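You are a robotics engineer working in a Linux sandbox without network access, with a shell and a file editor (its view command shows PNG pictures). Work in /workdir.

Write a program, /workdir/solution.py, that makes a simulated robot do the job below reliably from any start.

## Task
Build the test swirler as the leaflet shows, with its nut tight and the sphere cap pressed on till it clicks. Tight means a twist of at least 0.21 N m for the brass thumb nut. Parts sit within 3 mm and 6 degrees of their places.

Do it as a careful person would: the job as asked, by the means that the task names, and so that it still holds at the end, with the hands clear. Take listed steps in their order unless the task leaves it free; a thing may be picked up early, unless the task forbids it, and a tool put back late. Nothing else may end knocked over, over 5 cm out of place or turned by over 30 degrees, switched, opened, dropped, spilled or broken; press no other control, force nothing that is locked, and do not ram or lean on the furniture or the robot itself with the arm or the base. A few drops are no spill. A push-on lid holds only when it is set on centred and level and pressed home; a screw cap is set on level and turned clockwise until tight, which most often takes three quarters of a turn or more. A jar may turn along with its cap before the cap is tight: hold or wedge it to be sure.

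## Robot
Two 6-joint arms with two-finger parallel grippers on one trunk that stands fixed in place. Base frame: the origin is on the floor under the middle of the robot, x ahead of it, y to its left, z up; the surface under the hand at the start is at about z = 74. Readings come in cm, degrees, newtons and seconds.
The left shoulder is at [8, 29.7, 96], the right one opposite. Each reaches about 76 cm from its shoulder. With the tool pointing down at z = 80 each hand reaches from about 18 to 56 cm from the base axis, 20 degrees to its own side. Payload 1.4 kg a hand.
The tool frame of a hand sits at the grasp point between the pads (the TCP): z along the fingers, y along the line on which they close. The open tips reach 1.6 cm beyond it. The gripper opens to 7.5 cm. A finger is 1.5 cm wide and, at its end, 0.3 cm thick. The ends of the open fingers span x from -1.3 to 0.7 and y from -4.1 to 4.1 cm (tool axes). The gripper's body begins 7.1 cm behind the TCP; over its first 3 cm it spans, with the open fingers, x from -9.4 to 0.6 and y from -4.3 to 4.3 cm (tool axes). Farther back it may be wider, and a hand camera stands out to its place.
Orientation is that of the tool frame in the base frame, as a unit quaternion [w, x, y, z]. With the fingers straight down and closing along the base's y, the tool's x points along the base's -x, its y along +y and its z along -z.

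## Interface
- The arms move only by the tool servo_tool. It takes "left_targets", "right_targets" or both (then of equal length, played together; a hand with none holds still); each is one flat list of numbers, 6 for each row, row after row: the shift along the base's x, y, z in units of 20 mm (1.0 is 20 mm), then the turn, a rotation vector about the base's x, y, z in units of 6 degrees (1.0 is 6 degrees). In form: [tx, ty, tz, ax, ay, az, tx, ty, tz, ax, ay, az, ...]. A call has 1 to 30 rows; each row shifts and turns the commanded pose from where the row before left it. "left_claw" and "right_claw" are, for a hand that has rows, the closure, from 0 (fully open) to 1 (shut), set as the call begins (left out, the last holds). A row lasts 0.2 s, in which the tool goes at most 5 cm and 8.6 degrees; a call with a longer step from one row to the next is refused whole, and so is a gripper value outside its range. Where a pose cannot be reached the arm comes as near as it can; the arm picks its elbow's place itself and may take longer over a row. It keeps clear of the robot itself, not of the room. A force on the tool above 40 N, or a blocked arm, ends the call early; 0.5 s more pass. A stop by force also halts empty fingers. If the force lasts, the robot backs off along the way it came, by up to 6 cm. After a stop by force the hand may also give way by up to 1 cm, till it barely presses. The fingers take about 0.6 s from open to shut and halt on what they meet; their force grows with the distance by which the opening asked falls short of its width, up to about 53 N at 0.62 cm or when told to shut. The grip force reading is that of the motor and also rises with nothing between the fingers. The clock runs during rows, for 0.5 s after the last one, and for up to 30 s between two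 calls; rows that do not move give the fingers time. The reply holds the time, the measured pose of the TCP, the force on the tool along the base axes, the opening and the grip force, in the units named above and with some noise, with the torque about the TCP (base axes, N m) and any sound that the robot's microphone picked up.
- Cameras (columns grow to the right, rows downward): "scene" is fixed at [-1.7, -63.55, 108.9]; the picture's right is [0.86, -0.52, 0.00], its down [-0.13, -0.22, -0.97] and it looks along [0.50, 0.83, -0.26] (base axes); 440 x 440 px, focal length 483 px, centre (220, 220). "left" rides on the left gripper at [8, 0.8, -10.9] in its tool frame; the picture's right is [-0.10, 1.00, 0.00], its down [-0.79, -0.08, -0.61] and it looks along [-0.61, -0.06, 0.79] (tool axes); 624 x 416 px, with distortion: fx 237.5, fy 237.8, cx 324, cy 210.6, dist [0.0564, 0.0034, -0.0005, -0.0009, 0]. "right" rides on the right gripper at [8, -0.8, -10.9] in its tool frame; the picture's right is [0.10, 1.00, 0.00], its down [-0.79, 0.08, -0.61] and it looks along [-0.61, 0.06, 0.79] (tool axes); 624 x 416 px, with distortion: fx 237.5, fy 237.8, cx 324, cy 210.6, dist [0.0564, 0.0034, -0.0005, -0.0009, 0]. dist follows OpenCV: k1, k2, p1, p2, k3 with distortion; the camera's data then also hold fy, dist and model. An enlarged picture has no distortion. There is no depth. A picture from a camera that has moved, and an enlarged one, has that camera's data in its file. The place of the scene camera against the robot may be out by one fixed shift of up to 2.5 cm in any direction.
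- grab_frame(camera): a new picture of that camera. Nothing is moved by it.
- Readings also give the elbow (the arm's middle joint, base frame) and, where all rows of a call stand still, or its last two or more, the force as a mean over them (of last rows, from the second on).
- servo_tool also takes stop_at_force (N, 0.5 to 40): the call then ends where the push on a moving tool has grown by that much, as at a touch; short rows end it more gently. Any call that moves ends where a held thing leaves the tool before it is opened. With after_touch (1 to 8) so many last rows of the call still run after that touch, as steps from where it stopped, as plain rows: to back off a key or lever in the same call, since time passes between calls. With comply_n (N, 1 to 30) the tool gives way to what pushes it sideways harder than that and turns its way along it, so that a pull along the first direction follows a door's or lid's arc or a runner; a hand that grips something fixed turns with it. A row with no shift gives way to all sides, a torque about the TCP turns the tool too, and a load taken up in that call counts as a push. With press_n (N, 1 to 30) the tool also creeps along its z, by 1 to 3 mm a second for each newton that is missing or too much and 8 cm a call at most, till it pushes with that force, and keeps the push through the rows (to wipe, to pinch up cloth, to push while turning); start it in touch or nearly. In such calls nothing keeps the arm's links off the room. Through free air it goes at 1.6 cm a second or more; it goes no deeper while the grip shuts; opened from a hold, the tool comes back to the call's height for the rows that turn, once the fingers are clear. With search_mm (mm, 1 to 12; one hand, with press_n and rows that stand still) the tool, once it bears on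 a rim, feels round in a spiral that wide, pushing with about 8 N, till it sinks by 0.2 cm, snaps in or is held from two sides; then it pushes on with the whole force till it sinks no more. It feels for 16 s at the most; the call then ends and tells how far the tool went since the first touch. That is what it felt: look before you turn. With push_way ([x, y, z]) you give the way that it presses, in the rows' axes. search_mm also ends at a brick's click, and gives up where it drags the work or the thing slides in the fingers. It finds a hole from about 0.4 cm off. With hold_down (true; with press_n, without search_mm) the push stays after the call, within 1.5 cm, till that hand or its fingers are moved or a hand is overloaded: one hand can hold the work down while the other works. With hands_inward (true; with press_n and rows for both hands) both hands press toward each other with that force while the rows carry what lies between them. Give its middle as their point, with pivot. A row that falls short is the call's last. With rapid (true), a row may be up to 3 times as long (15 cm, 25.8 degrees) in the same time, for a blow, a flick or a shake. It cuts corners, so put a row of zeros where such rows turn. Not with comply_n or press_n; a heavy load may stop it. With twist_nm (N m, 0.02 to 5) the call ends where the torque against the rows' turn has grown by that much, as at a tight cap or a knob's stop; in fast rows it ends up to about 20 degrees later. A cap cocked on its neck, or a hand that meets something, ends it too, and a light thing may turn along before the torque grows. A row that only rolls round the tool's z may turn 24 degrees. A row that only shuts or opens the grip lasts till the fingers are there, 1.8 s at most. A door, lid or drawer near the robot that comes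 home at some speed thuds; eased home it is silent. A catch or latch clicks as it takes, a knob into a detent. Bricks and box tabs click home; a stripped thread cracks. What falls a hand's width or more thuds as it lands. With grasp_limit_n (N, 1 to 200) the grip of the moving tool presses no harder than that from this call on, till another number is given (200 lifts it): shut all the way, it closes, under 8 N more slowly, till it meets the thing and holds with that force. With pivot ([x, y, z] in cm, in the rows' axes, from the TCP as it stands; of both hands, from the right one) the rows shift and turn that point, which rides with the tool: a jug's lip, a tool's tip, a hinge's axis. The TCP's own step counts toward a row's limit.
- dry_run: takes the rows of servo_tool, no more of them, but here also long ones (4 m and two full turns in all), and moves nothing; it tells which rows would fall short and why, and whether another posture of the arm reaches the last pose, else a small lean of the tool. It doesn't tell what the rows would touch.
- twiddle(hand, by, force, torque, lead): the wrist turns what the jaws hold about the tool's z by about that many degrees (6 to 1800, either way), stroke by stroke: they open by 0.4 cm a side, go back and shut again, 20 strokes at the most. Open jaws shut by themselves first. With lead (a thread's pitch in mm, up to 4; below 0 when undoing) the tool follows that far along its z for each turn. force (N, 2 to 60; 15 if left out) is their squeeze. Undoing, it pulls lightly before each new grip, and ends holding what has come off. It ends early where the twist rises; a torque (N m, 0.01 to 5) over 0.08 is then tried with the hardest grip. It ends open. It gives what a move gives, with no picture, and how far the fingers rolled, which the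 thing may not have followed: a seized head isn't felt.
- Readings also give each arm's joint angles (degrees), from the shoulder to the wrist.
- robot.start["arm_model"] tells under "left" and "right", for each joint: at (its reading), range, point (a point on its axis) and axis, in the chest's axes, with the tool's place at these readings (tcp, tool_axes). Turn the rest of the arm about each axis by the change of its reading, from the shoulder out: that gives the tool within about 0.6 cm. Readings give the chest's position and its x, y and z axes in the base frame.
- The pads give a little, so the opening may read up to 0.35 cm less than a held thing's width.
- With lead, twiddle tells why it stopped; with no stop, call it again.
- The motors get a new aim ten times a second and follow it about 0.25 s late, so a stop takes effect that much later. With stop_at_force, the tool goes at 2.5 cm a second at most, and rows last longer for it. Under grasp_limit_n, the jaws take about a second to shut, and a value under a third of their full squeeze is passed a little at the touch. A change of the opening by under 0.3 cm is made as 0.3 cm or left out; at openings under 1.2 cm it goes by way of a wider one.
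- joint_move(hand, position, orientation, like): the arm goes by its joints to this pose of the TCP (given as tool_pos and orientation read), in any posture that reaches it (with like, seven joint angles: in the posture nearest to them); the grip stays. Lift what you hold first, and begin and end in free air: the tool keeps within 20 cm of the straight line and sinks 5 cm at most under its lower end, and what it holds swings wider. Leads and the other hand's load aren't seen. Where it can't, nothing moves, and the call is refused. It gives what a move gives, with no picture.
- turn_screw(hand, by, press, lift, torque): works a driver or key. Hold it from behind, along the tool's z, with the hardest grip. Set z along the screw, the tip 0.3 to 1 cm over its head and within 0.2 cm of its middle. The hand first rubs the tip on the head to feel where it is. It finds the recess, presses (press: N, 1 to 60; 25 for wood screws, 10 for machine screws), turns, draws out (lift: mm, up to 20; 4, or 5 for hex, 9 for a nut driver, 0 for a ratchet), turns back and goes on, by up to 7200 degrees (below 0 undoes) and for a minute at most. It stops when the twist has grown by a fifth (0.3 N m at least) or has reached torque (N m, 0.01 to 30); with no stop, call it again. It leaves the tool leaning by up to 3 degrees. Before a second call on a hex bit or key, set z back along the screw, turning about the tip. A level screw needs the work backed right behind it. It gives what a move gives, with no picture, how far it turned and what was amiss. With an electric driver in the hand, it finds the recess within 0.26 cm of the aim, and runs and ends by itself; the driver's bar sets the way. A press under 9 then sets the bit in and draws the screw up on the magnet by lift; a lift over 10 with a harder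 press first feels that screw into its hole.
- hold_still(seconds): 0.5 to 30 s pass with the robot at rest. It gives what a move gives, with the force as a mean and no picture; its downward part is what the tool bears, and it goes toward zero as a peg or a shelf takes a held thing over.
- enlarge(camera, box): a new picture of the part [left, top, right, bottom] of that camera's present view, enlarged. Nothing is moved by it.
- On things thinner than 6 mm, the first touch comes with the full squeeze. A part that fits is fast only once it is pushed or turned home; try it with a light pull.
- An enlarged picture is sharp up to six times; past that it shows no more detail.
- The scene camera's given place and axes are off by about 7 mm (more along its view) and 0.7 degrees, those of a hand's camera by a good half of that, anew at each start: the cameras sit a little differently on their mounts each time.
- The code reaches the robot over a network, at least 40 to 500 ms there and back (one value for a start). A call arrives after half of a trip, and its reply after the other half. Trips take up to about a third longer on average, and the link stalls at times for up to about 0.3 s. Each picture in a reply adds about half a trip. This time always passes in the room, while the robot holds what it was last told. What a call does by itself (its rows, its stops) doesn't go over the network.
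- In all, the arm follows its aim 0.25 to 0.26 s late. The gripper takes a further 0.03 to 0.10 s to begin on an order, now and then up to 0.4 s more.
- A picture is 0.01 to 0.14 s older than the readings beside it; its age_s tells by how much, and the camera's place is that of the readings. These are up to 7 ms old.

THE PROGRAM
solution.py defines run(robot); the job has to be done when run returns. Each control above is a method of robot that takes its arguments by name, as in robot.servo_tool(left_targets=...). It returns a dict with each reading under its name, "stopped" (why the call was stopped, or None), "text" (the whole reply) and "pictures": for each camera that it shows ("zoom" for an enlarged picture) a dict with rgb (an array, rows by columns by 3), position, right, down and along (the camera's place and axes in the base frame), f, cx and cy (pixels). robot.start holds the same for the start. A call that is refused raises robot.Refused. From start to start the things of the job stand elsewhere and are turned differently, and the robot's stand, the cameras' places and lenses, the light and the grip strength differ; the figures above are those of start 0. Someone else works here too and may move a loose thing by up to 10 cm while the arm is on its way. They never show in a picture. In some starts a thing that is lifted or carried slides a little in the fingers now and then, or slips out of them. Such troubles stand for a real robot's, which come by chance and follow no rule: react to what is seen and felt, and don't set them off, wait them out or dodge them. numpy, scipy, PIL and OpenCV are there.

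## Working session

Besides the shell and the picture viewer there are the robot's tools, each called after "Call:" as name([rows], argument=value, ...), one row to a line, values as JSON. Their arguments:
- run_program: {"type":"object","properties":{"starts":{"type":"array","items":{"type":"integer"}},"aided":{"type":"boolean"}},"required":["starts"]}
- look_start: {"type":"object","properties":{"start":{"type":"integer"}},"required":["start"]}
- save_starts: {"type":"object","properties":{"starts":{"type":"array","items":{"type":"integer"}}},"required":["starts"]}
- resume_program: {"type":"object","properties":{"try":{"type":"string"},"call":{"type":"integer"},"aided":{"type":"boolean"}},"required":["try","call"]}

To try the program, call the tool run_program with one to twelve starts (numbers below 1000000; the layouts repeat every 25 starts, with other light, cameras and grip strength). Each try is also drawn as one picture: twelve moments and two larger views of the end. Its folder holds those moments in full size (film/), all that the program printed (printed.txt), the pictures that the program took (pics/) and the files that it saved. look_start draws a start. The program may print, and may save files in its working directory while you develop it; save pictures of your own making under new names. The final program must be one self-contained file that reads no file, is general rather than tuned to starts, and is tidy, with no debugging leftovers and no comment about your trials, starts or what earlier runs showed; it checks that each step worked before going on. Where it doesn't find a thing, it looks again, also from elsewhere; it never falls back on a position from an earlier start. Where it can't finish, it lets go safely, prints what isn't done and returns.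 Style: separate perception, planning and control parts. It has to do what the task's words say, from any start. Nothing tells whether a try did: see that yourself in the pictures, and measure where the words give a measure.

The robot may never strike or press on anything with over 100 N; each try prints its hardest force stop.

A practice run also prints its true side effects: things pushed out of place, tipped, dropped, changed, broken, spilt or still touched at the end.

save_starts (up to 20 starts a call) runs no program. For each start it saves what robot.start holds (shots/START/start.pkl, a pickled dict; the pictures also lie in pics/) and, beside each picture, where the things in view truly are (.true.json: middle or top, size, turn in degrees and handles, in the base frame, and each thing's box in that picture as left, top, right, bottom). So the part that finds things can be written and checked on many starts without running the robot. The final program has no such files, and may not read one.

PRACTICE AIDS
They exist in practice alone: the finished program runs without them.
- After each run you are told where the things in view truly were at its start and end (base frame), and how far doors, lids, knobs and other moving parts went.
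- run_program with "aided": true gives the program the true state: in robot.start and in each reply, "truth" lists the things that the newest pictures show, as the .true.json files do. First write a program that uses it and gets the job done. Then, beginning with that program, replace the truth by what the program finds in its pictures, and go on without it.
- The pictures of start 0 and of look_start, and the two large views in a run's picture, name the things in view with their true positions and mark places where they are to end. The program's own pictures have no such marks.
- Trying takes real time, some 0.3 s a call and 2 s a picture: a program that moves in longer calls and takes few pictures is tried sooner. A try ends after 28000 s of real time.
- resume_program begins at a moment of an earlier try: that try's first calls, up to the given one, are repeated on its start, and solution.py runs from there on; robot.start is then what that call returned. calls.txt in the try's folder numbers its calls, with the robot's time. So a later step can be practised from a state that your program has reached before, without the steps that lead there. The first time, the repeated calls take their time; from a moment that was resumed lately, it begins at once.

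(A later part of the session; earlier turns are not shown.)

Call:
run_program(starts=[100,101,102,103,104,105,106,107,110,111])

```text
start 100: the program ran to its end; ended at 1714 s after 822 calls; force stops 0; side effects: none; picture: runs/033_start100/film.png
truly, at the start (base frame, cm): swirler back plate middle [44.6, 13.3, 80.8], turned -177.0 degrees; swirler vane middle [39.5, 41.4, 76.5], turned -112.0 degrees; swirler vane middle [36.9, 35.1, 76.5], turned -112.0 degrees; swirler vane middle [43.0, 40.0, 76.5], turned -112.0 degrees; swirler vane middle [40.5, 33.7, 76.5], turned -112.0 degrees; swirler vane middle [46.6, 38.5, 76.5], turned -112.0 degrees; swirler vane middle [44.0, 32.2, 76.5], turned -112.0 degrees; swirler vane middle [50.1, 37.1, 76.5], turned -112.0 degrees; swirler vane middle [47.5, 30.8, 76.5], turned -112.0 degrees; swirler vane middle [53.6, 35.7, 76.5], turned -112.0 degrees; swirler hub middle [61.7, 17.5, 76.7], turned 96.0 degrees; swirler shroud middle [49.9, -5.6, 76.0], turned 76.0 degrees; neck plug middle [34.0, -13.4, 75.1], turned 98.0 degrees; clamp collar middle [49.4, -26.6, 74.4], turned 89.0 degrees; brass thumb nut middle [31.2, 6.3, 74.7], turned -164.0 degrees; sphere cap middle [37.8, -0.4, 75.0], turned 42.0 degrees
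truly, at the end (base frame, cm): swirler back plate middle [44.6, 13.3, 80.8], turned -178.0 degrees; swirler vane middle [39.9, 13.2, 76.5], turned -148.0 degrees; swirler vane middle [49.1, 11.9, 76.5], turned -168.0 degrees; swirler vane middle [49.0, 15.1, 76.5], turned -128.0 degrees; swirler vane middle [43.6, 17.9, 76.5], turned -48.0 degrees; swirler vane middle [46.8, 17.5, 76.5], turned 92.0 degrees; swirler vane middle [40.9, 16.2, 76.5], turned -8.0 degrees; swirler vane middle [47.1, 9.3, 76.5], turned 152.0 degrees; swirler vane middle [41.1, 10.2, 76.5], turned 72.0 degrees; swirler shroud middle [44.7, 13.3, 80.0], turned 98.0 degrees; neck plug middle [44.7, 13.3, 82.5], turned 134.0 degrees; clamp collar middle [44.6, 13.3, 84.0], turned 163.0 degrees; brass thumb nut middle [44.6, 13.3, 85.2], turned -8.0 degrees; sphere cap middle [44.6, 13.3, 88.2], turned -99.0 degrees; strap clamp middle [32.8, -45.7, 74.5], turned -90.0 degrees; locating dowel middle [39.1, -38.5, 77.2], turned -90.0 degrees
truly, parts that move: door lever turns from 0 (shut) to 40 (open) degrees: -0 at the start, -0 to -0 on the way, -0 at the end
Trouble: a part has slipped out of the left hand
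Trouble: the fingers missed the vane
Trouble: the vane does not go in
The swirler is built.

start 101: the program ran to its end; ended at 1953 s after 975 calls; force stops 0; side effects: none; picture: runs/033_start101/film.png
truly, at the start (base frame, cm): swirler back plate middle [49.8, 22.4, 80.8], turned -99.0 degrees; swirler vane middle [44.2, 48.3, 76.5], turned -75.0 degrees; swirler vane middle [46.0, 41.7, 76.5], turned -75.0 degrees; swirler vane middle [47.9, 49.2, 76.5], turned -75.0 degrees; swirler vane middle [49.6, 42.7, 76.5], turned -75.0 degrees; swirler vane middle [51.6, 50.2, 76.5], turned -75.0 degrees; swirler vane middle [53.3, 43.6, 76.5], turned -75.0 degrees; swirler vane middle [55.3, 51.2, 76.5], turned -75.0 degrees; swirler vane middle [57.0, 44.6, 76.5], turned -75.0 degrees; swirler vane middle [58.9, 52.1, 76.5], turned -75.0 degrees; swirler hub middle [31.1, 14.7, 76.7], turned 67.0 degrees; swirler shroud middle [55.1, 1.0, 76.0], turned -138.0 degrees; neck plug middle [31.0, 2.3, 75.1], turned 79.0 degrees; clamp collar middle [37.6, 11.0, 74.4], turned 160.0 degrees; brass thumb nut middle [62.5, 20.5, 74.7], turned 170.0 degrees; sphere cap middle [38.8, 1.0, 75.0], turned 38.0 degrees
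truly, at the end (base frame, cm): swirler back plate middle [47.5, 22.2, 80.8], turned -91.0 degrees; swirler vane middle [47.4, 17.5, 76.5], turned 119.0 degrees; swirler vane middle [44.4, 18.7, 76.5], turned 79.0 degrees; swirler shroud middle [47.6, 22.2, 80.0], turned 139.0 degrees; neck plug middle [47.5, 22.3, 82.5], turned 107.0 degrees; clamp collar middle [47.5, 22.2, 84.0], turned 174.0 degrees; brass thumb nut middle [47.5, 22.2, 85.2], turned 12.0 degrees; sphere cap middle [47.5, 22.2, 88.2], turned 86.0 degrees; clamp thumb nut middle [32.8, -44.5, 74.7], turned 180.0 degrees; strap clamp middle [32.8, -35.7, 74.5], turned -90.0 degrees; clamp thumb nut middle [32.8, -50.5, 74.7], turned 180.0 degrees; locating dowel middle [39.1, -28.5, 77.2], turned -90.0 degrees; rest button middle [39.1, -23.5, 76.3], turned -90.0 degrees; strap clamp middle [32.8, -59.3, 74.5], turned -90.0 degrees; rest button middle [44.3, -28.5, 76.3], turned -90.0 degrees; short sphere post middle [44.3, -23.5, 77.7], turned -90.0 degrees
truly, parts that move: door lever turns from 0 (shut) to 40 (open) degrees: -0 at the start, -0 to -0 on the way, -0 at the end
Trouble: no grip takes the vane to its place
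Trouble: a part has slipped out of the left hand
Trouble: the shroud is in the way of the neck plug
Trouble: a part has slipped out of the left hand
The swirler is built.

start 102: the program ran to its end; ended at 2128 s after 829 calls; force stops 0; side effects: none; picture: runs/033_start102/film.png
truly, at the start (base frame, cm): swirler back plate middle [45.4, 12.8, 80.8], turned -75.0 degrees; swirler vane middle [33.0, 40.8, 76.5], turned -108.0 degrees; swirler vane middle [30.9, 34.3, 76.5], turned -108.0 degrees; swirler vane middle [36.6, 39.6, 76.5], turned -108.0 degrees; swirler vane middle [34.5, 33.1, 76.5], turned -108.0 degrees; swirler vane middle [40.2, 38.4, 76.5], turned -108.0 degrees; swirler vane middle [38.1, 32.0, 76.5], turned -108.0 degrees; swirler vane middle [43.8, 37.3, 76.5], turned -108.0 degrees; swirler vane middle [41.7, 30.8, 76.5], turned -108.0 degrees; swirler vane middle [47.5, 36.1, 76.5], turned -108.0 degrees; swirler hub middle [60.9, 34.1, 76.7], turned 101.0 degrees; swirler shroud middle [54.5, -10.1, 76.0], turned 24.0 degrees; neck plug middle [30.2, 11.0, 75.1], turned 114.0 degrees; clamp collar middle [28.5, 1.7, 74.4], turned 149.0 degrees; brass thumb nut middle [31.1, -7.2, 74.7], turned -8.0 degrees; sphere cap middle [39.7, -17.3, 75.0], turned 171.0 degrees
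truly, at the end (base frame, cm): swirler back plate middle [45.4, 13.1, 80.8], turned 43.0 degrees; swirler shroud middle [45.4, 13.2, 80.0], turned 56.0 degrees; neck plug middle [45.4, 13.1, 82.5], turned 144.0 degrees; clamp collar middle [45.4, 13.1, 84.0], turned 102.0 degrees; brass thumb nut middle [45.4, 13.1, 85.2], turned 147.0 degrees; sphere cap middle [45.4, 13.1, 88.2], turned 27.0 degrees; strap clamp middle [32.8, -40.7, 74.5], turned -90.0 degrees; locating dowel middle [39.1, -33.5, 77.2], turned -90.0 degrees; clamp thumb nut middle [32.8, -49.5, 74.7], turned 180.0 degrees; vane holder middle [39.1, 35.2, 74.7], turned -108.0 degrees; rest button middle [39.1, -28.5, 76.3], turned -90.0 degrees; clamp thumb nut middle [32.8, -55.5, 74.7], turned 180.0 degrees; rest button middle [44.3, -33.5, 76.3], turned -90.0 degrees; short sphere post middle [44.3, -28.5, 77.7], turned -90.0 degrees; pin holder middle [44.3, -31.0, 74.9], turned -90.0 degrees; tall sphere post middle [49.5, -33.5, 79.2], turned -90.0 degrees
Trouble: a part has slipped out of the left hand
Trouble: a part has slipped out of the left hand
Trouble: the shroud is in the way of the neck plug
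Trouble: a part has slipped out of the left hand
The swirler is built.

start 103: the program ran to its end; ended at 1930 s after 897 calls; force stops 0; side effects: none; picture: runs/033_start103/film.png
truly, at the start (base frame, cm): swirler back plate middle [56.0, 13.5, 80.8], turned 110.0 degrees; swirler vane middle [43.5, 40.8, 76.5], turned -117.0 degrees; swirler vane middle [40.5, 34.7, 76.5], turned -117.0 degrees; swirler vane middle [46.9, 39.1, 76.5], turned -117.0 degrees; swirler vane middle [43.9, 33.0, 76.5], turned -117.0 degrees; swirler vane middle [50.3, 37.4, 76.5], turned -117.0 degrees; swirler vane middle [47.3, 31.3, 76.5], turned -117.0 degrees; swirler vane middle [53.7, 35.7, 76.5], turned -117.0 degrees; swirler vane middle [50.7, 29.6, 76.5], turned -117.0 degrees; swirler vane middle [57.1, 34.0, 76.5], turned -117.0 degrees; swirler hub middle [32.4, 23.7, 76.7], turned -63.0 degrees; swirler shroud middle [47.8, -7.7, 76.0], turned -178.0 degrees; neck plug middle [34.4, 10.8, 75.1], turned 79.0 degrees; clamp collar middle [62.1, -2.6, 74.4], turned 129.0 degrees; brass thumb nut middle [35.9, -20.7, 74.7], turned -1.0 degrees; sphere cap middle [35.6, -5.0, 75.0], turned -29.0 degrees
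truly, at the end (base frame, cm): swirler back plate middle [45.9, 17.0, 80.8], turned -144.0 degrees; swirler vane middle [48.0, 12.7, 76.5], turned 146.0 degrees; swirler vane middle [45.4, 21.7, 76.5], turned -54.0 degrees; swirler vane middle [42.1, 14.2, 76.5], turned 66.0 degrees; swirler vane middle [50.4, 18.3, 76.5], turned -134.0 degrees; swirler vane middle [44.8, 12.4, 76.5], turned 106.0 degrees; swirler vane middle [41.2, 17.3, 76.5], turned 26.0 degrees; swirler vane middle [42.5, 20.3, 76.5], turned -14.0 degrees; swirler vane middle [50.2, 15.1, 76.5], turned 6.0 degrees; swirler vane middle [48.5, 20.9, 76.5], turned -94.0 degrees; swirler hub middle [45.9, 17.0, 78.1], turned 164.0 degrees; swirler shroud middle [46.0, 17.1, 80.0], turned -142.0 degrees; neck plug middle [45.9, 17.0, 82.5], turned 156.0 degrees; brass thumb nut middle [45.9, 17.0, 85.2], turned -102.0 degrees; sphere cap middle [45.9, 17.0, 88.2], turned -12.0 degrees; strap clamp middle [32.8, -45.7, 74.5], turned -90.0 degrees
Trouble: a part has slipped out of the left hand
Trouble: a part has slipped out of the left hand
Trouble: a part has slipped out of the left hand
The swirler is built.

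start 104: the program ran to its end; ended at 1698 s after 815 calls; force stops 0; side effects: none; picture: runs/033_start104/film.png
truly, at the start (base frame, cm): swirler back plate middle [51.2, 10.0, 80.8], turned -155.0 degrees; swirler vane middle [47.7, 40.1, 76.5], turned -108.0 degrees; swirler vane middle [45.6, 33.6, 76.5], turned -108.0 degrees; swirler vane middle [51.3, 38.9, 76.5], turned -108.0 degrees; swirler vane middle [49.2, 32.4, 76.5], turned -108.0 degrees; swirler vane middle [54.9, 37.7, 76.5], turned -108.0 degrees; swirler vane middle [52.8, 31.2, 76.5], turned -108.0 degrees; swirler vane middle [58.5, 36.5, 76.5], turned -108.0 degrees; swirler vane middle [56.4, 30.0, 76.5], turned -108.0 degrees; swirler vane middle [62.1, 35.3, 76.5], turned -108.0 degrees; swirler hub middle [34.4, 39.3, 76.7], turned 6.0 degrees; swirler shroud middle [49.4, -16.1, 76.0], turned 52.0 degrees; neck plug middle [33.8, 3.6, 75.1], turned -165.0 degrees; clamp collar middle [28.7, 16.5, 74.4], turned -171.0 degrees; brass thumb nut middle [35.8, 21.4, 74.7], turned 154.0 degrees; sphere cap middle [35.2, -25.0, 75.0], turned 97.0 degrees
truly, at the end (base frame, cm): swirler back plate middle [43.4, 12.3, 80.8], turned -40.0 degrees; swirler vane middle [39.0, 14.0, 76.5], turned 9.0 degrees; swirler vane middle [44.3, 16.9, 76.5], turned -71.0 degrees; swirler vane middle [39.0, 10.8, 76.5], turned 49.0 degrees; swirler vane middle [41.1, 16.4, 76.5], turned -30.0 degrees; swirler vane middle [41.0, 8.3, 76.5], turned -91.0 degrees; swirler vane middle [47.0, 15.3, 76.5], turned 69.0 degrees; swirler vane middle [48.1, 12.3, 76.5], turned 30.0 degrees; swirler hub middle [43.4, 12.3, 78.1], turned -130.0 degrees; swirler shroud middle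 [43.4, 12.5, 80.0], turned 65.0 degrees; neck plug middle [43.4, 12.4, 82.5], turned -79.0 degrees; clamp collar middle [43.4, 12.3, 84.0], turned -134.0 degrees; brass thumb nut middle [43.4, 12.3, 85.2], turned -13.0 degrees; sphere cap middle [43.4, 12.3, 88.2], turned -54.0 degrees; locating dowel middle [39.1, -38.5, 77.2], turned -90.0 degrees; strap clamp middle [32.8, -45.7, 74.5], turned -90.0 degrees
Trouble: a part has slipped out of the left hand
Trouble: a part has slipped out of the left hand
The swirler is built.

start 105: the program ran to its end; ended at 1841 s after 808 calls; force stops 0; side effects: none; picture: runs/033_start105/film.png
truly, at the start (base frame, cm): swirler back plate middle [58.6, 9.3, 80.8], turned -174.0 degrees; swirler vane middle [43.8, 34.8, 76.5], turned -91.0 degrees; swirler vane middle [43.7, 28.0, 76.5], turned -91.0 degrees; swirler vane middle [47.6, 34.7, 76.5], turned -91.0 degrees; swirler vane middle [47.5, 27.9, 76.5], turned -91.0 degrees; swirler vane middle [51.4, 34.6, 76.5], turned -91.0 degrees; swirler vane middle [51.3, 27.8, 76.5], turned -91.0 degrees; swirler vane middle [55.2, 34.5, 76.5], turned -91.0 degrees; swirler vane middle [55.1, 27.7, 76.5], turned -91.0 degrees; swirler vane middle [59.0, 34.4, 76.5], turned -91.0 degrees; swirler hub middle [39.5, 12.3, 76.7], turned -174.0 degrees; swirler shroud middle [59.1, -8.5, 76.0], turned -78.0 degrees; neck plug middle [37.8, -7.8, 75.1], turned 139.0 degrees; clamp collar middle [46.0, 2.0, 74.4], turned -101.0 degrees; brass thumb nut middle [44.7, -15.8, 74.7], turned 92.0 degrees; sphere cap middle [41.5, 2.5, 75.0], turned -123.0 degrees
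truly, at the end (base frame, cm): swirler back plate middle [44.0, 13.4, 80.8], turned -178.0 degrees; swirler vane middle [48.4, 15.1, 76.5], turned -128.0 degrees; swirler vane middle [39.3, 13.3, 76.5], turned -148.0 degrees; swirler vane middle [40.3, 16.3, 76.5], turned -9.0 degrees; swirler vane middle [46.4, 9.4, 76.5], turned 152.0 degrees; swirler vane middle [46.3, 17.5, 76.5], turned -88.0 degrees; swirler vane middle [48.4, 11.9, 76.5], turned -168.0 degrees; swirler vane middle [43.3, 8.7, 76.5], turned 112.0 degrees; swirler vane middle [40.5, 10.2, 76.5], turned 72.0 degrees; swirler vane middle [43.1, 18.0, 76.5], turned -48.0 degrees; swirler hub middle [44.0, 13.4, 78.1], turned -148.0 degrees; swirler shroud middle [44.0, 13.3, 80.0], turned -99.0 degrees; neck plug middle [44.1, 13.3, 82.5], turned 118.0 degrees; brass thumb nut middle [44.0, 13.4, 85.2], turned -20.0 degrees; sphere cap middle [44.0, 13.4, 88.2], turned 3.0 degrees; rest button middle [44.1, -38.5, 76.3], turned -90.0 degrees
Trouble: a part has slipped out of the left hand
Trouble: the shroud is in the way of the neck plug
The swirler is built.

start 106: the program ran to its end; ended at 1893 s after 792 calls; force stops 0; side effects: none; picture: runs/033_start106/film.png
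truly, at the start (base frame, cm): swirler back plate middle [53.9, 12.3, 80.8], turned 152.0 degrees; swirler vane middle [44.9, 35.4, 76.5], turned -91.0 degrees; swirler vane middle [44.7, 28.6, 76.5], turned -91.0 degrees; swirler vane middle [48.7, 35.3, 76.5], turned -91.0 degrees; swirler vane middle [48.5, 28.5, 76.5], turned -91.0 degrees; swirler vane middle [52.5, 35.2, 76.5], turned -91.0 degrees; swirler vane middle [52.3, 28.4, 76.5], turned -91.0 degrees; swirler vane middle [56.3, 35.1, 76.5], turned -91.0 degrees; swirler vane middle [56.1, 28.3, 76.5], turned -91.0 degrees; swirler vane middle [60.1, 35.0, 76.5], turned -91.0 degrees; swirler hub middle [36.5, 37.3, 76.7], turned -69.0 degrees; swirler shroud middle [48.0, -7.2, 76.0], turned -92.0 degrees; neck plug middle [43.0, -19.8, 75.1], turned -134.0 degrees; clamp collar middle [38.2, 12.8, 74.4], turned 92.0 degrees; brass thumb nut middle [32.6, -20.1, 74.7], turned 100.0 degrees; sphere cap middle [57.0, -19.6, 75.0], turned 47.0 degrees
truly, at the end (base frame, cm): swirler back plate middle [34.6, 3.0, 80.8], turned -73.0 degrees; swirler vane middle [37.8, 6.4, 76.5], turned 77.0 degrees; swirler vane middle [31.8, 6.8, 76.5], turned -23.0 degrees; swirler vane middle [30.5, 0.9, 76.5], turned 57.0 degrees; swirler vane middle [39.3, 3.6, 76.5], turned -143.0 degrees; swirler vane middle [30.1, 4.1, 76.5], turned -163.0 degrees; swirler vane middle [32.8, -1.3, 76.5], turned -83.0 degrees; swirler vane middle [38.6, 0.5, 76.5], turned -3.0 degrees; swirler vane middle [36.0, -1.5, 76.5], turned -43.0 degrees; swirler shroud middle [34.7, 3.0, 80.0], turned -86.0 degrees; neck plug middle [34.7, 3.1, 82.5], turned 158.0 degrees; clamp collar middle [34.6, 3.0, 84.0], turned 3.0 degrees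; brass thumb nut middle [34.6, 3.0, 85.2], turned -81.0 degrees; sphere cap middle [34.6, 3.0, 88.2], turned 89.0 degrees; strap clamp middle [32.8, -45.7, 74.5], turned -90.0 degrees; locating dowel middle [39.1, -38.5, 77.2], turned -90.0 degrees
Trouble: a part has slipped out of the left hand
Trouble: a part has slipped out of the left hand
Trouble: the nut is not where it was
The swirler is built.

start 107: the program ran to its end; ended at 2131 s after 990 calls; force stops 0; side effects: none; picture: runs/033_start107/film.png
truly, at the start (base frame, cm): swirler back plate middle [48.4, 5.0, 80.8], turned -78.0 degrees; swirler vane middle [38.0, 28.3, 76.5], turned -97.0 degrees; swirler vane middle [37.2, 21.6, 76.5], turned -97.0 degrees; swirler vane middle [41.8, 27.9, 76.5], turned -97.0 degrees; swirler vane middle [41.0, 21.1, 76.5], turned -97.0 degrees; swirler vane middle [45.6, 27.4, 76.5], turned -97.0 degrees; swirler vane middle [44.8, 20.7, 76.5], turned -97.0 degrees; swirler vane middle [49.4, 26.9, 76.5], turned -97.0 degrees; swirler vane middle [48.5, 20.2, 76.5], turned -97.0 degrees; swirler vane middle [53.1, 26.5, 76.5], turned -97.0 degrees; swirler hub middle [64.9, 36.4, 76.7], turned 45.0 degrees; swirler shroud middle [48.3, -12.9, 76.0], turned 6.0 degrees; neck plug middle [70.3, 23.8, 75.1], turned -174.0 degrees; clamp collar middle [36.8, -2.4, 74.4], turned 139.0 degrees; brass thumb nut middle [40.5, -24.0, 74.7], turned 31.0 degrees; sphere cap middle [46.4, -25.2, 75.0], turned -175.0 degrees
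truly, at the end (base frame, cm): swirler back plate middle [41.1, 7.7, 80.8], turned 36.0 degrees; swirler vane middle [44.9, 10.5, 76.5], turned -113.0 degrees; swirler vane middle [41.6, 3.0, 76.5], turned -54.0 degrees; swirler vane middle [42.2, 12.2, 76.5], turned -73.0 degrees; swirler vane middle [36.6, 6.4, 76.5], turned -133.0 degrees; swirler vane middle [44.5, 4.4, 76.5], turned 167.0 degrees; swirler vane middle [38.5, 3.8, 76.5], turned 86.0 degrees; swirler vane middle [45.8, 7.3, 76.5], turned 26.0 degrees; swirler vane middle [36.8, 9.6, 76.5], turned 6.0 degrees; swirler vane middle [39.0, 11.9, 76.5], turned -33.0 degrees; swirler hub middle [41.1, 7.7, 78.1], turned 131.0 degrees; swirler shroud middle [41.1, 7.6, 80.0], turned 14.0 degrees; neck plug middle [41.1, 7.6, 82.5], turned 121.0 degrees; clamp collar middle [41.1, 7.7, 84.0], turned -140.0 degrees; brass thumb nut middle [41.1, 7.7, 85.2], turned -83.0 degrees; sphere cap middle [41.1, 7.7, 88.2], turned -47.0 degrees
Trouble: a part has slipped out of the left hand
Trouble: a part has slipped out of the left hand
Trouble: the shroud is in the way of the neck plug
Trouble: the shroud is in the way of the neck plug
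The swirler is built.

start 110: the program ran to its end; ended at 1876 s after 868 calls; force stops 0; side effects: none; picture: runs/033_start110/film.png
truly, at the start (base frame, cm): swirler back plate middle [60.7, 12.7, 80.8], turned -9.0 degrees; swirler vane middle [46.9, 34.2, 76.5], turned -88.0 degrees; swirler vane middle [47.0, 27.4, 76.5], turned -88.0 degrees; swirler vane middle [50.7, 34.3, 76.5], turned -88.0 degrees; swirler vane middle [50.8, 27.5, 76.5], turned -88.0 degrees; swirler vane middle [54.5, 34.4, 76.5], turned -88.0 degrees; swirler vane middle [54.6, 27.6, 76.5], turned -88.0 degrees; swirler vane middle [58.3, 34.5, 76.5], turned -88.0 degrees; swirler vane middle [58.4, 27.7, 76.5], turned -88.0 degrees; swirler vane middle [62.1, 34.6, 76.5], turned -88.0 degrees; swirler hub middle [38.7, 26.2, 76.7], turned -31.0 degrees; swirler shroud middle [52.7, -5.8, 76.0], turned 3.0 degrees; neck plug middle [34.5, 13.5, 75.1], turned 5.0 degrees; clamp collar middle [34.5, -3.5, 74.4], turned 68.0 degrees; brass thumb nut middle [41.3, 5.2, 74.7], turned 64.0 degrees; sphere cap middle [45.8, 12.0, 75.0], turned 100.0 degrees
truly, at the end (base frame, cm): swirler back plate middle [45.8, 16.0, 80.8], turned 144.0 degrees; swirler vane middle [42.4, 12.7, 76.5], turned 74.0 degrees; swirler vane middle [44.7, 20.6, 76.5], turned 134.0 degrees; swirler vane middle [47.8, 20.2, 76.5], turned -86.0 degrees; swirler vane middle [42.0, 18.8, 76.5], turned 174.0 degrees; swirler vane middle [41.1, 15.7, 76.5], turned -147.0 degrees; swirler vane middle [50.1, 17.8, 76.5], turned 54.0 degrees; swirler vane middle [50.3, 14.7, 76.5], turned 14.0 degrees; swirler vane middle [45.3, 11.3, 76.5], turned -66.0 degrees; swirler vane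 middle [48.4, 12.1, 76.5], turned -26.0 degrees; swirler hub middle [45.7, 16.0, 78.1], turned -37.0 degrees; swirler shroud middle [45.9, 15.9, 80.0], turned 35.0 degrees; neck plug middle [45.8, 16.0, 82.5], turned -45.0 degrees; clamp collar middle [45.8, 16.0, 84.1], turned 48.0 degrees; brass thumb nut middle [45.8, 16.0, 85.2], turned -36.0 degrees; sphere cap middle [45.8, 16.0, 88.2], turned 170.0 degrees
Trouble: a part has slipped out of the left hand
Trouble: a part has slipped out of the left hand
Trouble: the shroud is not where it was
The swirler is built.

start 111: the program ran to its end; ended at 1616 s after 782 calls; force stops 0; side effects: none; picture: runs/033_start111/film.png
truly, at the start (base frame, cm): swirler back plate middle [53.2, 13.6, 80.8], turned -100.0 degrees; swirler vane middle [39.6, 34.8, 76.5], turned -89.0 degrees; swirler vane middle [39.7, 28.0, 76.5], turned -89.0 degrees; swirler vane middle [43.4, 34.8, 76.5], turned -89.0 degrees; swirler vane middle [43.5, 28.0, 76.5], turned -89.0 degrees; swirler vane middle [47.2, 34.8, 76.5], turned -89.0 degrees; swirler vane middle [47.3, 28.0, 76.5], turned -89.0 degrees; swirler vane middle [51.0, 34.9, 76.5], turned -89.0 degrees; swirler vane middle [51.1, 28.1, 76.5], turned -89.0 degrees; swirler vane middle [54.8, 34.9, 76.5], turned -89.0 degrees; swirler hub middle [31.6, 39.3, 76.7], turned -33.0 degrees; swirler shroud middle [47.6, -7.3, 76.0], turned -127.0 degrees; neck plug middle [31.0, 3.0, 75.1], turned -15.0 degrees; clamp collar middle [28.9, -3.1, 74.4], turned 71.0 degrees; brass thumb nut middle [30.8, 19.6, 74.7], turned -147.0 degrees; sphere cap middle [41.4, 14.8, 75.0], turned -175.0 degrees
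truly, at the end (base frame, cm): swirler back plate middle [44.6, 14.2, 80.8], turned -91.0 degrees; swirler vane middle [41.4, 10.6, 76.5], turned -101.0 degrees; swirler vane middle [39.9, 13.4, 76.5], turned -141.0 degrees; swirler vane middle [47.5, 10.5, 76.5], turned 159.0 degrees; swirler vane middle [43.1, 18.6, 76.5], turned -41.0 degrees; swirler vane middle [49.2, 13.2, 76.5], turned -161.0 degrees; swirler vane middle [40.6, 16.6, 76.5], turned -1.0 degrees; swirler vane middle [44.5, 9.5, 76.5], turned 119.0 degrees; swirler vane middle [46.3, 18.6, 76.5], turned -81.0 degrees; swirler vane middle [48.7, 16.4, 76.5], turned -121.0 degrees; swirler hub middle [44.6, 14.1, 78.1], turned 28.0 degrees; swirler shroud middle [44.6, 14.1, 80.0], turned -113.0 degrees; neck plug middle [44.6, 14.2, 82.5], turned 75.0 degrees; clamp collar middle [44.6, 14.2, 84.0], turned 65.0 degrees; brass thumb nut middle [44.6, 14.2, 85.2], turned 96.0 degrees; sphere cap middle [44.6, 14.2, 88.2], turned -46.0 degrees
Trouble: a part has slipped out of the left hand
Trouble: a part has slipped out of the left hand
The swirler is built.
```

```bash
cd /workdir; dev/brief.sh runs/033_start10[0125] | cut -c1-330
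```

```text
=== runs/033_start100

98 hub(62,18)l c1.9 w2.0 l35/35 >plate in0.1 h0.0 s(0.11 -0.02 -0.00 0)
120 vane(37,35)l c0.3 w0.5 l0/0 >plate in0.4 s(0.08 0.01 0.20 0)
143 vane(41,34)l c0.4 w0.5 l0/0 >plate in0.3 s(0.06 0.01 0.13 0)
164 vane(44,32)l c0.5 w0.5 l0/0 >plate {174 * DROP at [43.86 24.94 82.69]} {177 !! TROUBLE a part has slipped out of the left hand} {193 * inspected vane [43.93 25.07 75.50] 10 -> 0.55 [42.78 33.20 75.70] 90.48} {205 * inspected vane [42.78 33.20 75.70] 3 -> 0.51 [42.61 33.23 75.78] 89.94}
205 vane(43,33)l c1.9 w3.6 l0/90 >(31,28,-110) {213 !! TROUBLE the fingers missed the vane} {229 * inspected vane [42.38 33.34 75.50] 10 -> 0.53 [42.61 33.25 75.79] 89.83} {241 * inspected vane [42.61 33.25 75.79] 3 -> 0.56 [42.59 33.24 75.82] 89.90}
241 vane(43,33)l c2.1 w4.2 l0/90 >(30,32,0)
256 vane(30,30)l c3.0 w3.6 l35/125 >plate {275 STOP stopped in row 6 (left hand): the force on the tool changed} in1.2 slid(-0.07 -0.07 4) in1.1 in0.8 in1.2 in1.0 in1.2 in0.8 in1.2 {342 !! TROUBLE the vane does not go in} in1.1 in1.2 in0.6 s(-0.13 0.13 -0.13 1)
369 vane(45,32)l c0.5 w0.5 l0/180 >plate in0.3 s(0.06 -0.01 -0.23 0)
388 vane(48,31)l c0.5 w0.5 l0/0 >plate in0.3 s(0.10 0.01 0.17 0)
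407 vane(51,37)l c0.8 w3.6 l0/0 >plate in0.3 s(0.02 -0.04 0.06 0)
427 vane(54,36)l c1.1 w0.5 l0/0 >plate in0.4 s(0.11 -0.04 0.19 0)
450 vane(47,39)l c1.7 w3.6 l0/0 >plate in0.4 s(0.02 -0.03 0.07 0)
469 vane(43,40)l c0.8 w3.6 l15/15 >rack in0.2 s(0.05 0.01 -0.09 0)
488 vane(41,34)l c0.8 w0.5 l0/0 >plate in0.3 s(0.03 -0.01 0.16 0)
507 vane(40,41)l c1.5 w3.6 l15/15 >rack in0.5 s(0.05 0.12 -0.11 0)
529 vane(41,34)l c2.1 w0.5 l25/25 >plate in0.4 s(-0.02 0.02 0.17 0)
549 shroud(50,-6)l c1.4 w5.2 l25/25 >plate {566 * closer [0.07 0.01 0.00 0.01 0.16 0.51]} sFalse {584 * checked 4 [0.20 -0.05 -0.03 0.00 0.18 0.00] 0.24787597}
584 plug(35,-14)l c1.0 w2.2 l15/15 >plate in0.3 h0.6 in0.2 h-0.0 s(0.09 -0.11 0.01 0)
615 collar(50,-27)r c1.1 w2.2 l0/0 >(27,-10,0)
630 collar(27,-10)l c0.6 w2.2 l0/0 >plate in0.3 h0.0 s(-0.04 0.05 -0.01 1)
651 nut(32,6)l c0.3 w3.0 l0/0 >plate in0.1 h0.1 s(-0.18 0.00 0.16 1) turned 2316 gain 0.34
783 cap(38,-1)l c2.5 w2.0 l35/52 >(36,0,0)
797 cap(36,-0)l c0.8 w2.0 l0/0 >plate in0.4 {817 HEARD snap} {817 pressed 9 snap [0.5, -0.3, 8.7]} s(-0.01 0.01 0.06 0)
822 ## end 1713.80 cpu 353.45
=== runs/033_start101

92 hub(31,15)l c1.3 w2.0 l25/25 >plate in0.2 h0.1 s(-0.01 0.01 0.07 0)
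113 vane(49,44)l c0.4 w3.6 l0/0 >plate in1.4 in1.4 in1.4 in0.4 s(-0.02 -0.05 0.16 1)
161 vane(45,43)l c0.4 w0.5 l0/0 >plate in0.4 s(0.11 -0.01 0.25 0)
182 vane(43,49)l c0.7 w3.6 l0/0 >plate in0.3 s(-0.02 -0.01 0.10 1)
203 vane(52,44)l c0.8 w0.5 l0/0 >plate in0.4 s(0.10 -0.00 0.19 0)
227 vane(56,45)l c0.8 w3.6 l15/15 >rack in0.2 s(-0.12 -0.02 0.06 0)
245 vane(53,45)l c0.9 w0.5 l0/0 >plate in0.3 s(0.18 0.00 0.26 0)
267 vane(47,50)l c1.2 w3.6 l25/25 >rack in1.2 in0.2 s(-0.13 0.10 0.11 2)
295 vane(49,44)l c0.7 w3.6 l0/0 >plate in1.4 in0.5 s(-0.02 -0.04 0.15 0)
322 vane(51,51)l c1.9 w0.5 l35/35 >rack in0.1 s(0.05 0.02 0.17 0)
340 vane(45,42)l c1.4 w0.5 l0/0 >plate in0.4 s(0.05 0.05 0.16 0) {359 !! TROUBLE no grip takes the vane to its place}
360 vane(54,52)l c3.4 w13.6 l35/35 >rack in1.2 in1.2 in1.2 in0.3 s(-0.08 0.11 0.09 2)
411 plate(50,23)l c1.2 w0.8 l0/0 >(50,23,122)
427 vane(53,45)l c0.6 w0.5 l0/0 >plate in1.3 in0.3 s(0.08 0.03 0.21 1)
457 vane(58,53)l c4.4 w13.6 l48/48 >rack {468 * DROP at [50.88 43.54 82.53]} {471 !! TROUBLE a part has slipped out of the left hand} {487 * inspected vane [51.40 43.69 75.50] 10 -> 0.58 [51.62 43.70 77.61] 179.47} {499 * inspected vane [51.62 43.70 77.61] 3 -> 0.61 [51.52 43.76 77.64] 0.35}
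499 vane(52,44)l c0.6 w0.5 l0/0 >rack in0.3 s(-0.07 0.03 0.12 1)
519 vane(45,42)l c1.3 w0.5 l15/15 >plate in1.4 in0.5 s(0.11 -0.02 0.33 0)
548 shroud(55,1)l c1.4 w5.2 l25/25 >plate {566 * closer [-0.04 -0.14 -0.14 -0.06 0.46 0.09]} sFalse {584 * checked 4 [0.14 0.01 0.04 0.00 -0.09 -0.00] 0.171814}
584 plate(50,23)l c0.9 w0.8 l0/0 >(47,23,0)
600 plug(31,2)l c0.4 w2.2 l0/0 >plate in1.4 in0.2 h0.5 in1.4 in1.4 in1.4 in-0.0 h0.5 {665 !! TROUBLE the shroud is in the way of the neck plug}
671 shroud(47,23)l c1.3 w5.2 l25/25 >plate {690 * closer [-0.07 0.06 -0.13 -0.32 0.54 -0.73]} sFalse {708 * checked 4 [0.08 0.04 -0.03 0.03 0.05 0.00] 0.127876}
708 plug(32,-5)l c1.0 w2.2 l15/15 >plate in0.2 h-0.1 s(0.09 -0.01 -0.05 0)
729 collar(38,11)l c0.5 w2.2 l0/0 >plate {739 * DROP at [48.96 17.12 92.31]} {740 HEARD thud} {742 !! TROUBLE a part has slipped out of the left hand} {757 * inspected collar [48.98 17.20 75.50] 10 -> 0.75 [49.03 16.99 79.31] 1.28} {769 * inspected collar [49.03 16.99 79.31] 3 -> 0.84 [49.03 17.04 79.32] 179.62}
769 collar(49,17)l c1.4 w2.2 l0/0 >plate in0.2 h-0.1 s(-0.05 0.07 -0.06 0)
791 nut(62,22)l c2.2 w3.0 l48/48 >(44,9,0)
805 nut(44,9)l c0.2 w3.0 l0/0 >plate in0.4 h0.0 s(-0.05 0.02 0.07 1) turned 2304 gain 0.33
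939 cap(39,1)l c2.5 w2.0 l35/52 >(38,0,0)
953 cap(38,-0)l c0.7 w2.0 l0/0 >plate in0.4 {970 HEARD snap} {970 pressed 9 snap [0.7, -1.5, 8.2]} s(0.02 -0.03 0.04 1)
975 ## end 1953.10 cpu 330.98
=== runs/033_start102

94 hub(61,34)l c1.9 w2.0 l35/35 >plate {104 * DROP at [48.38 21.21 84.71]} {107 !! TROUBLE a part has slipped out of the left hand} {123 * inspected hub [48.97 20.91 75.50] 10 -> 0.81 [49.46 23.06 76.51] 0.22} {135 * inspected hub [49.46 23.06 76.51] 3 -> 0.90 [49.45 23.04 76.62] 0.37}
135 hub(49,23)l c1.6 w2.0 l25/25 >plate in0.2 h0.1 s(-0.02 0.02 0.06 0)
154 vane(36,40)l c0.2 w0.5 l0/0 >plate in0.3 s(0.05 -0.01 0.15 0)
172 vane(40,39)l c0.3 w0.5 l0/0 >plate in0.2 s(0.07 0.00 0.14 0)
191 vane(31,35)l c0.5 w0.5 l0/0 >plate in0.4 s(0.09 -0.00 0.19 1)
214 vane(44,38)l c0.5 w0.5 l0/0 >plate in0.3 s(0.05 -0.00 0.13 0)
237 vane(34,34)l c0.6 w0.5 l0/0 >plate in0.4 s(0.05 -0.02 0.16 0)
259 vane(41,31)l c0.7 w3.6 l0/0 >plate in0.3 s(0.02 0.01 0.04 1)
277 vane(47,36)l c1.3 w0.5 l0/0 >plate in0.5 s(0.09 -0.04 0.12 0)
298 vane(38,32)l c1.8 w3.6 l0/0 >plate {308 * DROP at [45.33 20.10 82.55]} {311 !! TROUBLE a part has slipped out of the left hand} {327 * inspected vane [45.28 20.02 75.50] 10 -> 0.77 [48.39 24.53 74.25] 89.08} {339 * inspected vane [48.39 24.53 75.50] 3 -> 0.92 [48.31 24.57 74.35] 89.84}
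339 vane(48,25)l c1.2 w3.6 l0/90 >(30,26,-91)
354 vane(28,27)l c2.9 w3.6 l35/125 >rack in0.2 s(-0.11 0.11 -0.14 1)
375 vane(41,31)l c1.8 w3.6 l0/180 >plate in0.3 s(0.03 -0.02 -0.08 1)
398 plate(45,13)l c1.0 w0.8 l0/0 >(45,13,126)
414 vane(33,41)l c1.1 w0.5 l0/0 >plate slid(0.01 -0.32 -0) in0.6 s(0.00 0.02 -0.22 1)
436 shroud(54,-10)l c1.7 w5.2 l42/42 >plate {453 * closer [-0.12 -0.07 -0.12 -0.22 0.17 0.02]} sFalse {471 * checked 4 [0.25 -0.02 -0.07 -0.07 0.13 0.00] 0.28}
471 plug(30,11)l c0.5 w2.2 l0/0 >plate in0.1 h0.6 in0.3 h0.6 {498 !! TROUBLE the shroud is in the way of the neck plug}
504 shroud(46,13)l c1.4 w5.2 l25/25 >plate {521 * closer [-0.01 -0.06 -0.02 0.04 0.35 0.49]} sFalse {535 * checked 4 [-0.02 0.08 0.03 0.06 0.08 0.00] 0.115876}
535 plug(37,0)l c1.0 w2.2 l15/15 >plate {544 !! TROUBLE a part has slipped out of the left hand} {560 * inspected neck plug [45.96 0.20 75.50] 10 -> 0.85 [41.93 -1.05 75.20] 0.19} {572 * inspected neck plug [41.93 -1.05 75.50] 3 -> 0.91 [41.87 -1.17 75.28] 0.48}
572 plug(42,-1)l c1.0 w2.2 l15/15 >plate in0.2 h-0.0 s(0.07 -0.04 -0.01 0)
591 collar(28,2)l c0.6 w2.2 l0/0 >plate in0.5 h0.3 s(0.02 -0.01 0.02 0)
613 nut(31,-7)l c0.3 w3.0 l0/0 >plate in1.5 in1.5 in0.2 h0.1 s(-0.03 0.02 0.08 1) turned 2328 gain 0.37
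765 cap(40,-18)r c0.6 w1.8 l0/87 >(26,10,48)
780 cap(27,11)l c2.5 w2.0 l35/52 >(40,-1,0)
795 cap(40,-1)l c0.8 w2.0 l0/0 >plate in1.1 in0.4 {824 HEARD snap} {824 pressed 9 snap [-1.5, -0.3, 8.1]} s(0.02 0.01 0.03 1)
829 ## end 2127.50 cpu 366.82
=== runs/033_start105

99 hub(39,12)l c0.0 w2.0 l0/0 >(34,0,0)
113 plate(59,9)l c1.7 w0.8 l35/35 >(44,13,0)
130 hub(34,-0)l c1.5 w2.0 l25/25 >plate in0.1 h0.1 s(0.04 0.01 0.08 0)
148 vane(44,28)l c0.3 w0.5 l0/0 >plate {159 * DROP at [50.01 18.05 84.25]} {162 !! TROUBLE a part has slipped out of the left hand} {178 * inspected vane [50.02 18.05 75.50] 10 -> 0.72 [52.47 19.44 75.75] 90.26} {190 * inspected vane [52.47 19.44 75.75] 3 -> 0.87 [52.39 19.44 75.91] 90.04}
190 vane(52,19)l c3.5 w0.5 l48/42 >plate in1.3 in0.6 s(-0.13 0.06 0.12 1)
216 vane(47,27)l c0.3 w0.5 l0/0 >plate in1.3 in1.2 in1.3 in0.4 s(0.09 0.00 0.17 1)
265 vane(51,27)l c0.4 w0.5 l0/0 >plate in0.4 s(0.07 0.00 0.16 0)
287 vane(52,34)l c0.5 w3.6 l0/0 >plate in0.4 s(0.00 0.01 0.14 1)
305 vane(55,27)l c0.5 w0.5 l0/0 >plate in0.4 s(0.03 0.01 0.13 0)
324 vane(48,34)l c0.7 w3.6 l0/0 >plate in0.3 s(-0.04 0.00 0.11 1)
343 vane(44,35)l c1.7 w3.6 l0/0 >plate in0.4 s(-0.02 -0.04 0.13 0)
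362 vane(55,34)l c0.6 w3.6 l15/15 >rack in0.3 s(0.11 0.17 0.08 3)
384 vane(44,28)l c0.6 w0.5 l0/0 >plate in1.3 in1.3 in1.3 in0.4 s(0.08 0.01 0.15 1)
430 vane(59,34)l c1.0 w3.6 l25/25 >rack in0.2 s(0.00 0.14 0.05 2)
449 vane(44,28)l c1.8 w3.6 l0/0 >plate in0.3 s(0.02 -0.01 0.09 1)
470 shroud(59,-9)l c2.0 w5.2 l48/48 >plate {489 * closer [-0.06 -0.16 -0.13 -0.04 -0.17 -0.14]} sFalse {503 * checked 4 [-0.06 0.15 -0.10 -0.07 0.15 0.00] 0.21581398}
503 plug(37,-8)l c0.7 w2.2 l0/0 >plate in0.3 h0.5 in0.3 h0.5 {528 !! TROUBLE the shroud is in the way of the neck plug}
534 shroud(44,13)l c1.3 w5.2 l25/25 >plate {551 * closer [-0.09 -0.22 -0.08 -0.18 0.13 -0.15]} sFalse {567 * checked 4 [0.06 -0.10 -0.02 -0.12 0.25 -0.00] 0.147876}
567 plug(36,-6)l c1.0 w2.2 l15/15 >plate in0.1 h-0.1 s(0.17 -0.02 -0.08 0)
587 collar(46,1)l c0.8 w2.2 l0/0 >plate in0.3 h0.0 s(0.00 0.09 -0.04 1)
608 nut(44,-16)l c1.5 w3.0 l35/35 >plate in1.4 in1.4 in1.1 in-0.0 h-0.1 s(-0.07 0.08 -0.03 1) turned 2304 gain 0.34
757 cap(41,2)l c0.9 w1.8 l15/102 >(35,4,113)
771 cap(34,5)l c3.0 w2.0 l48/39 >(33,9,0)
785 cap(33,9)l c0.7 w2.0 l0/0 >plate in0.4 {803 HEARD snap} {803 pressed 9 snap [0.3, -0.2, 10.6]} s(0.04 0.04 0.14 0)
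808 ## end 1840.60 cpu 273.21
```

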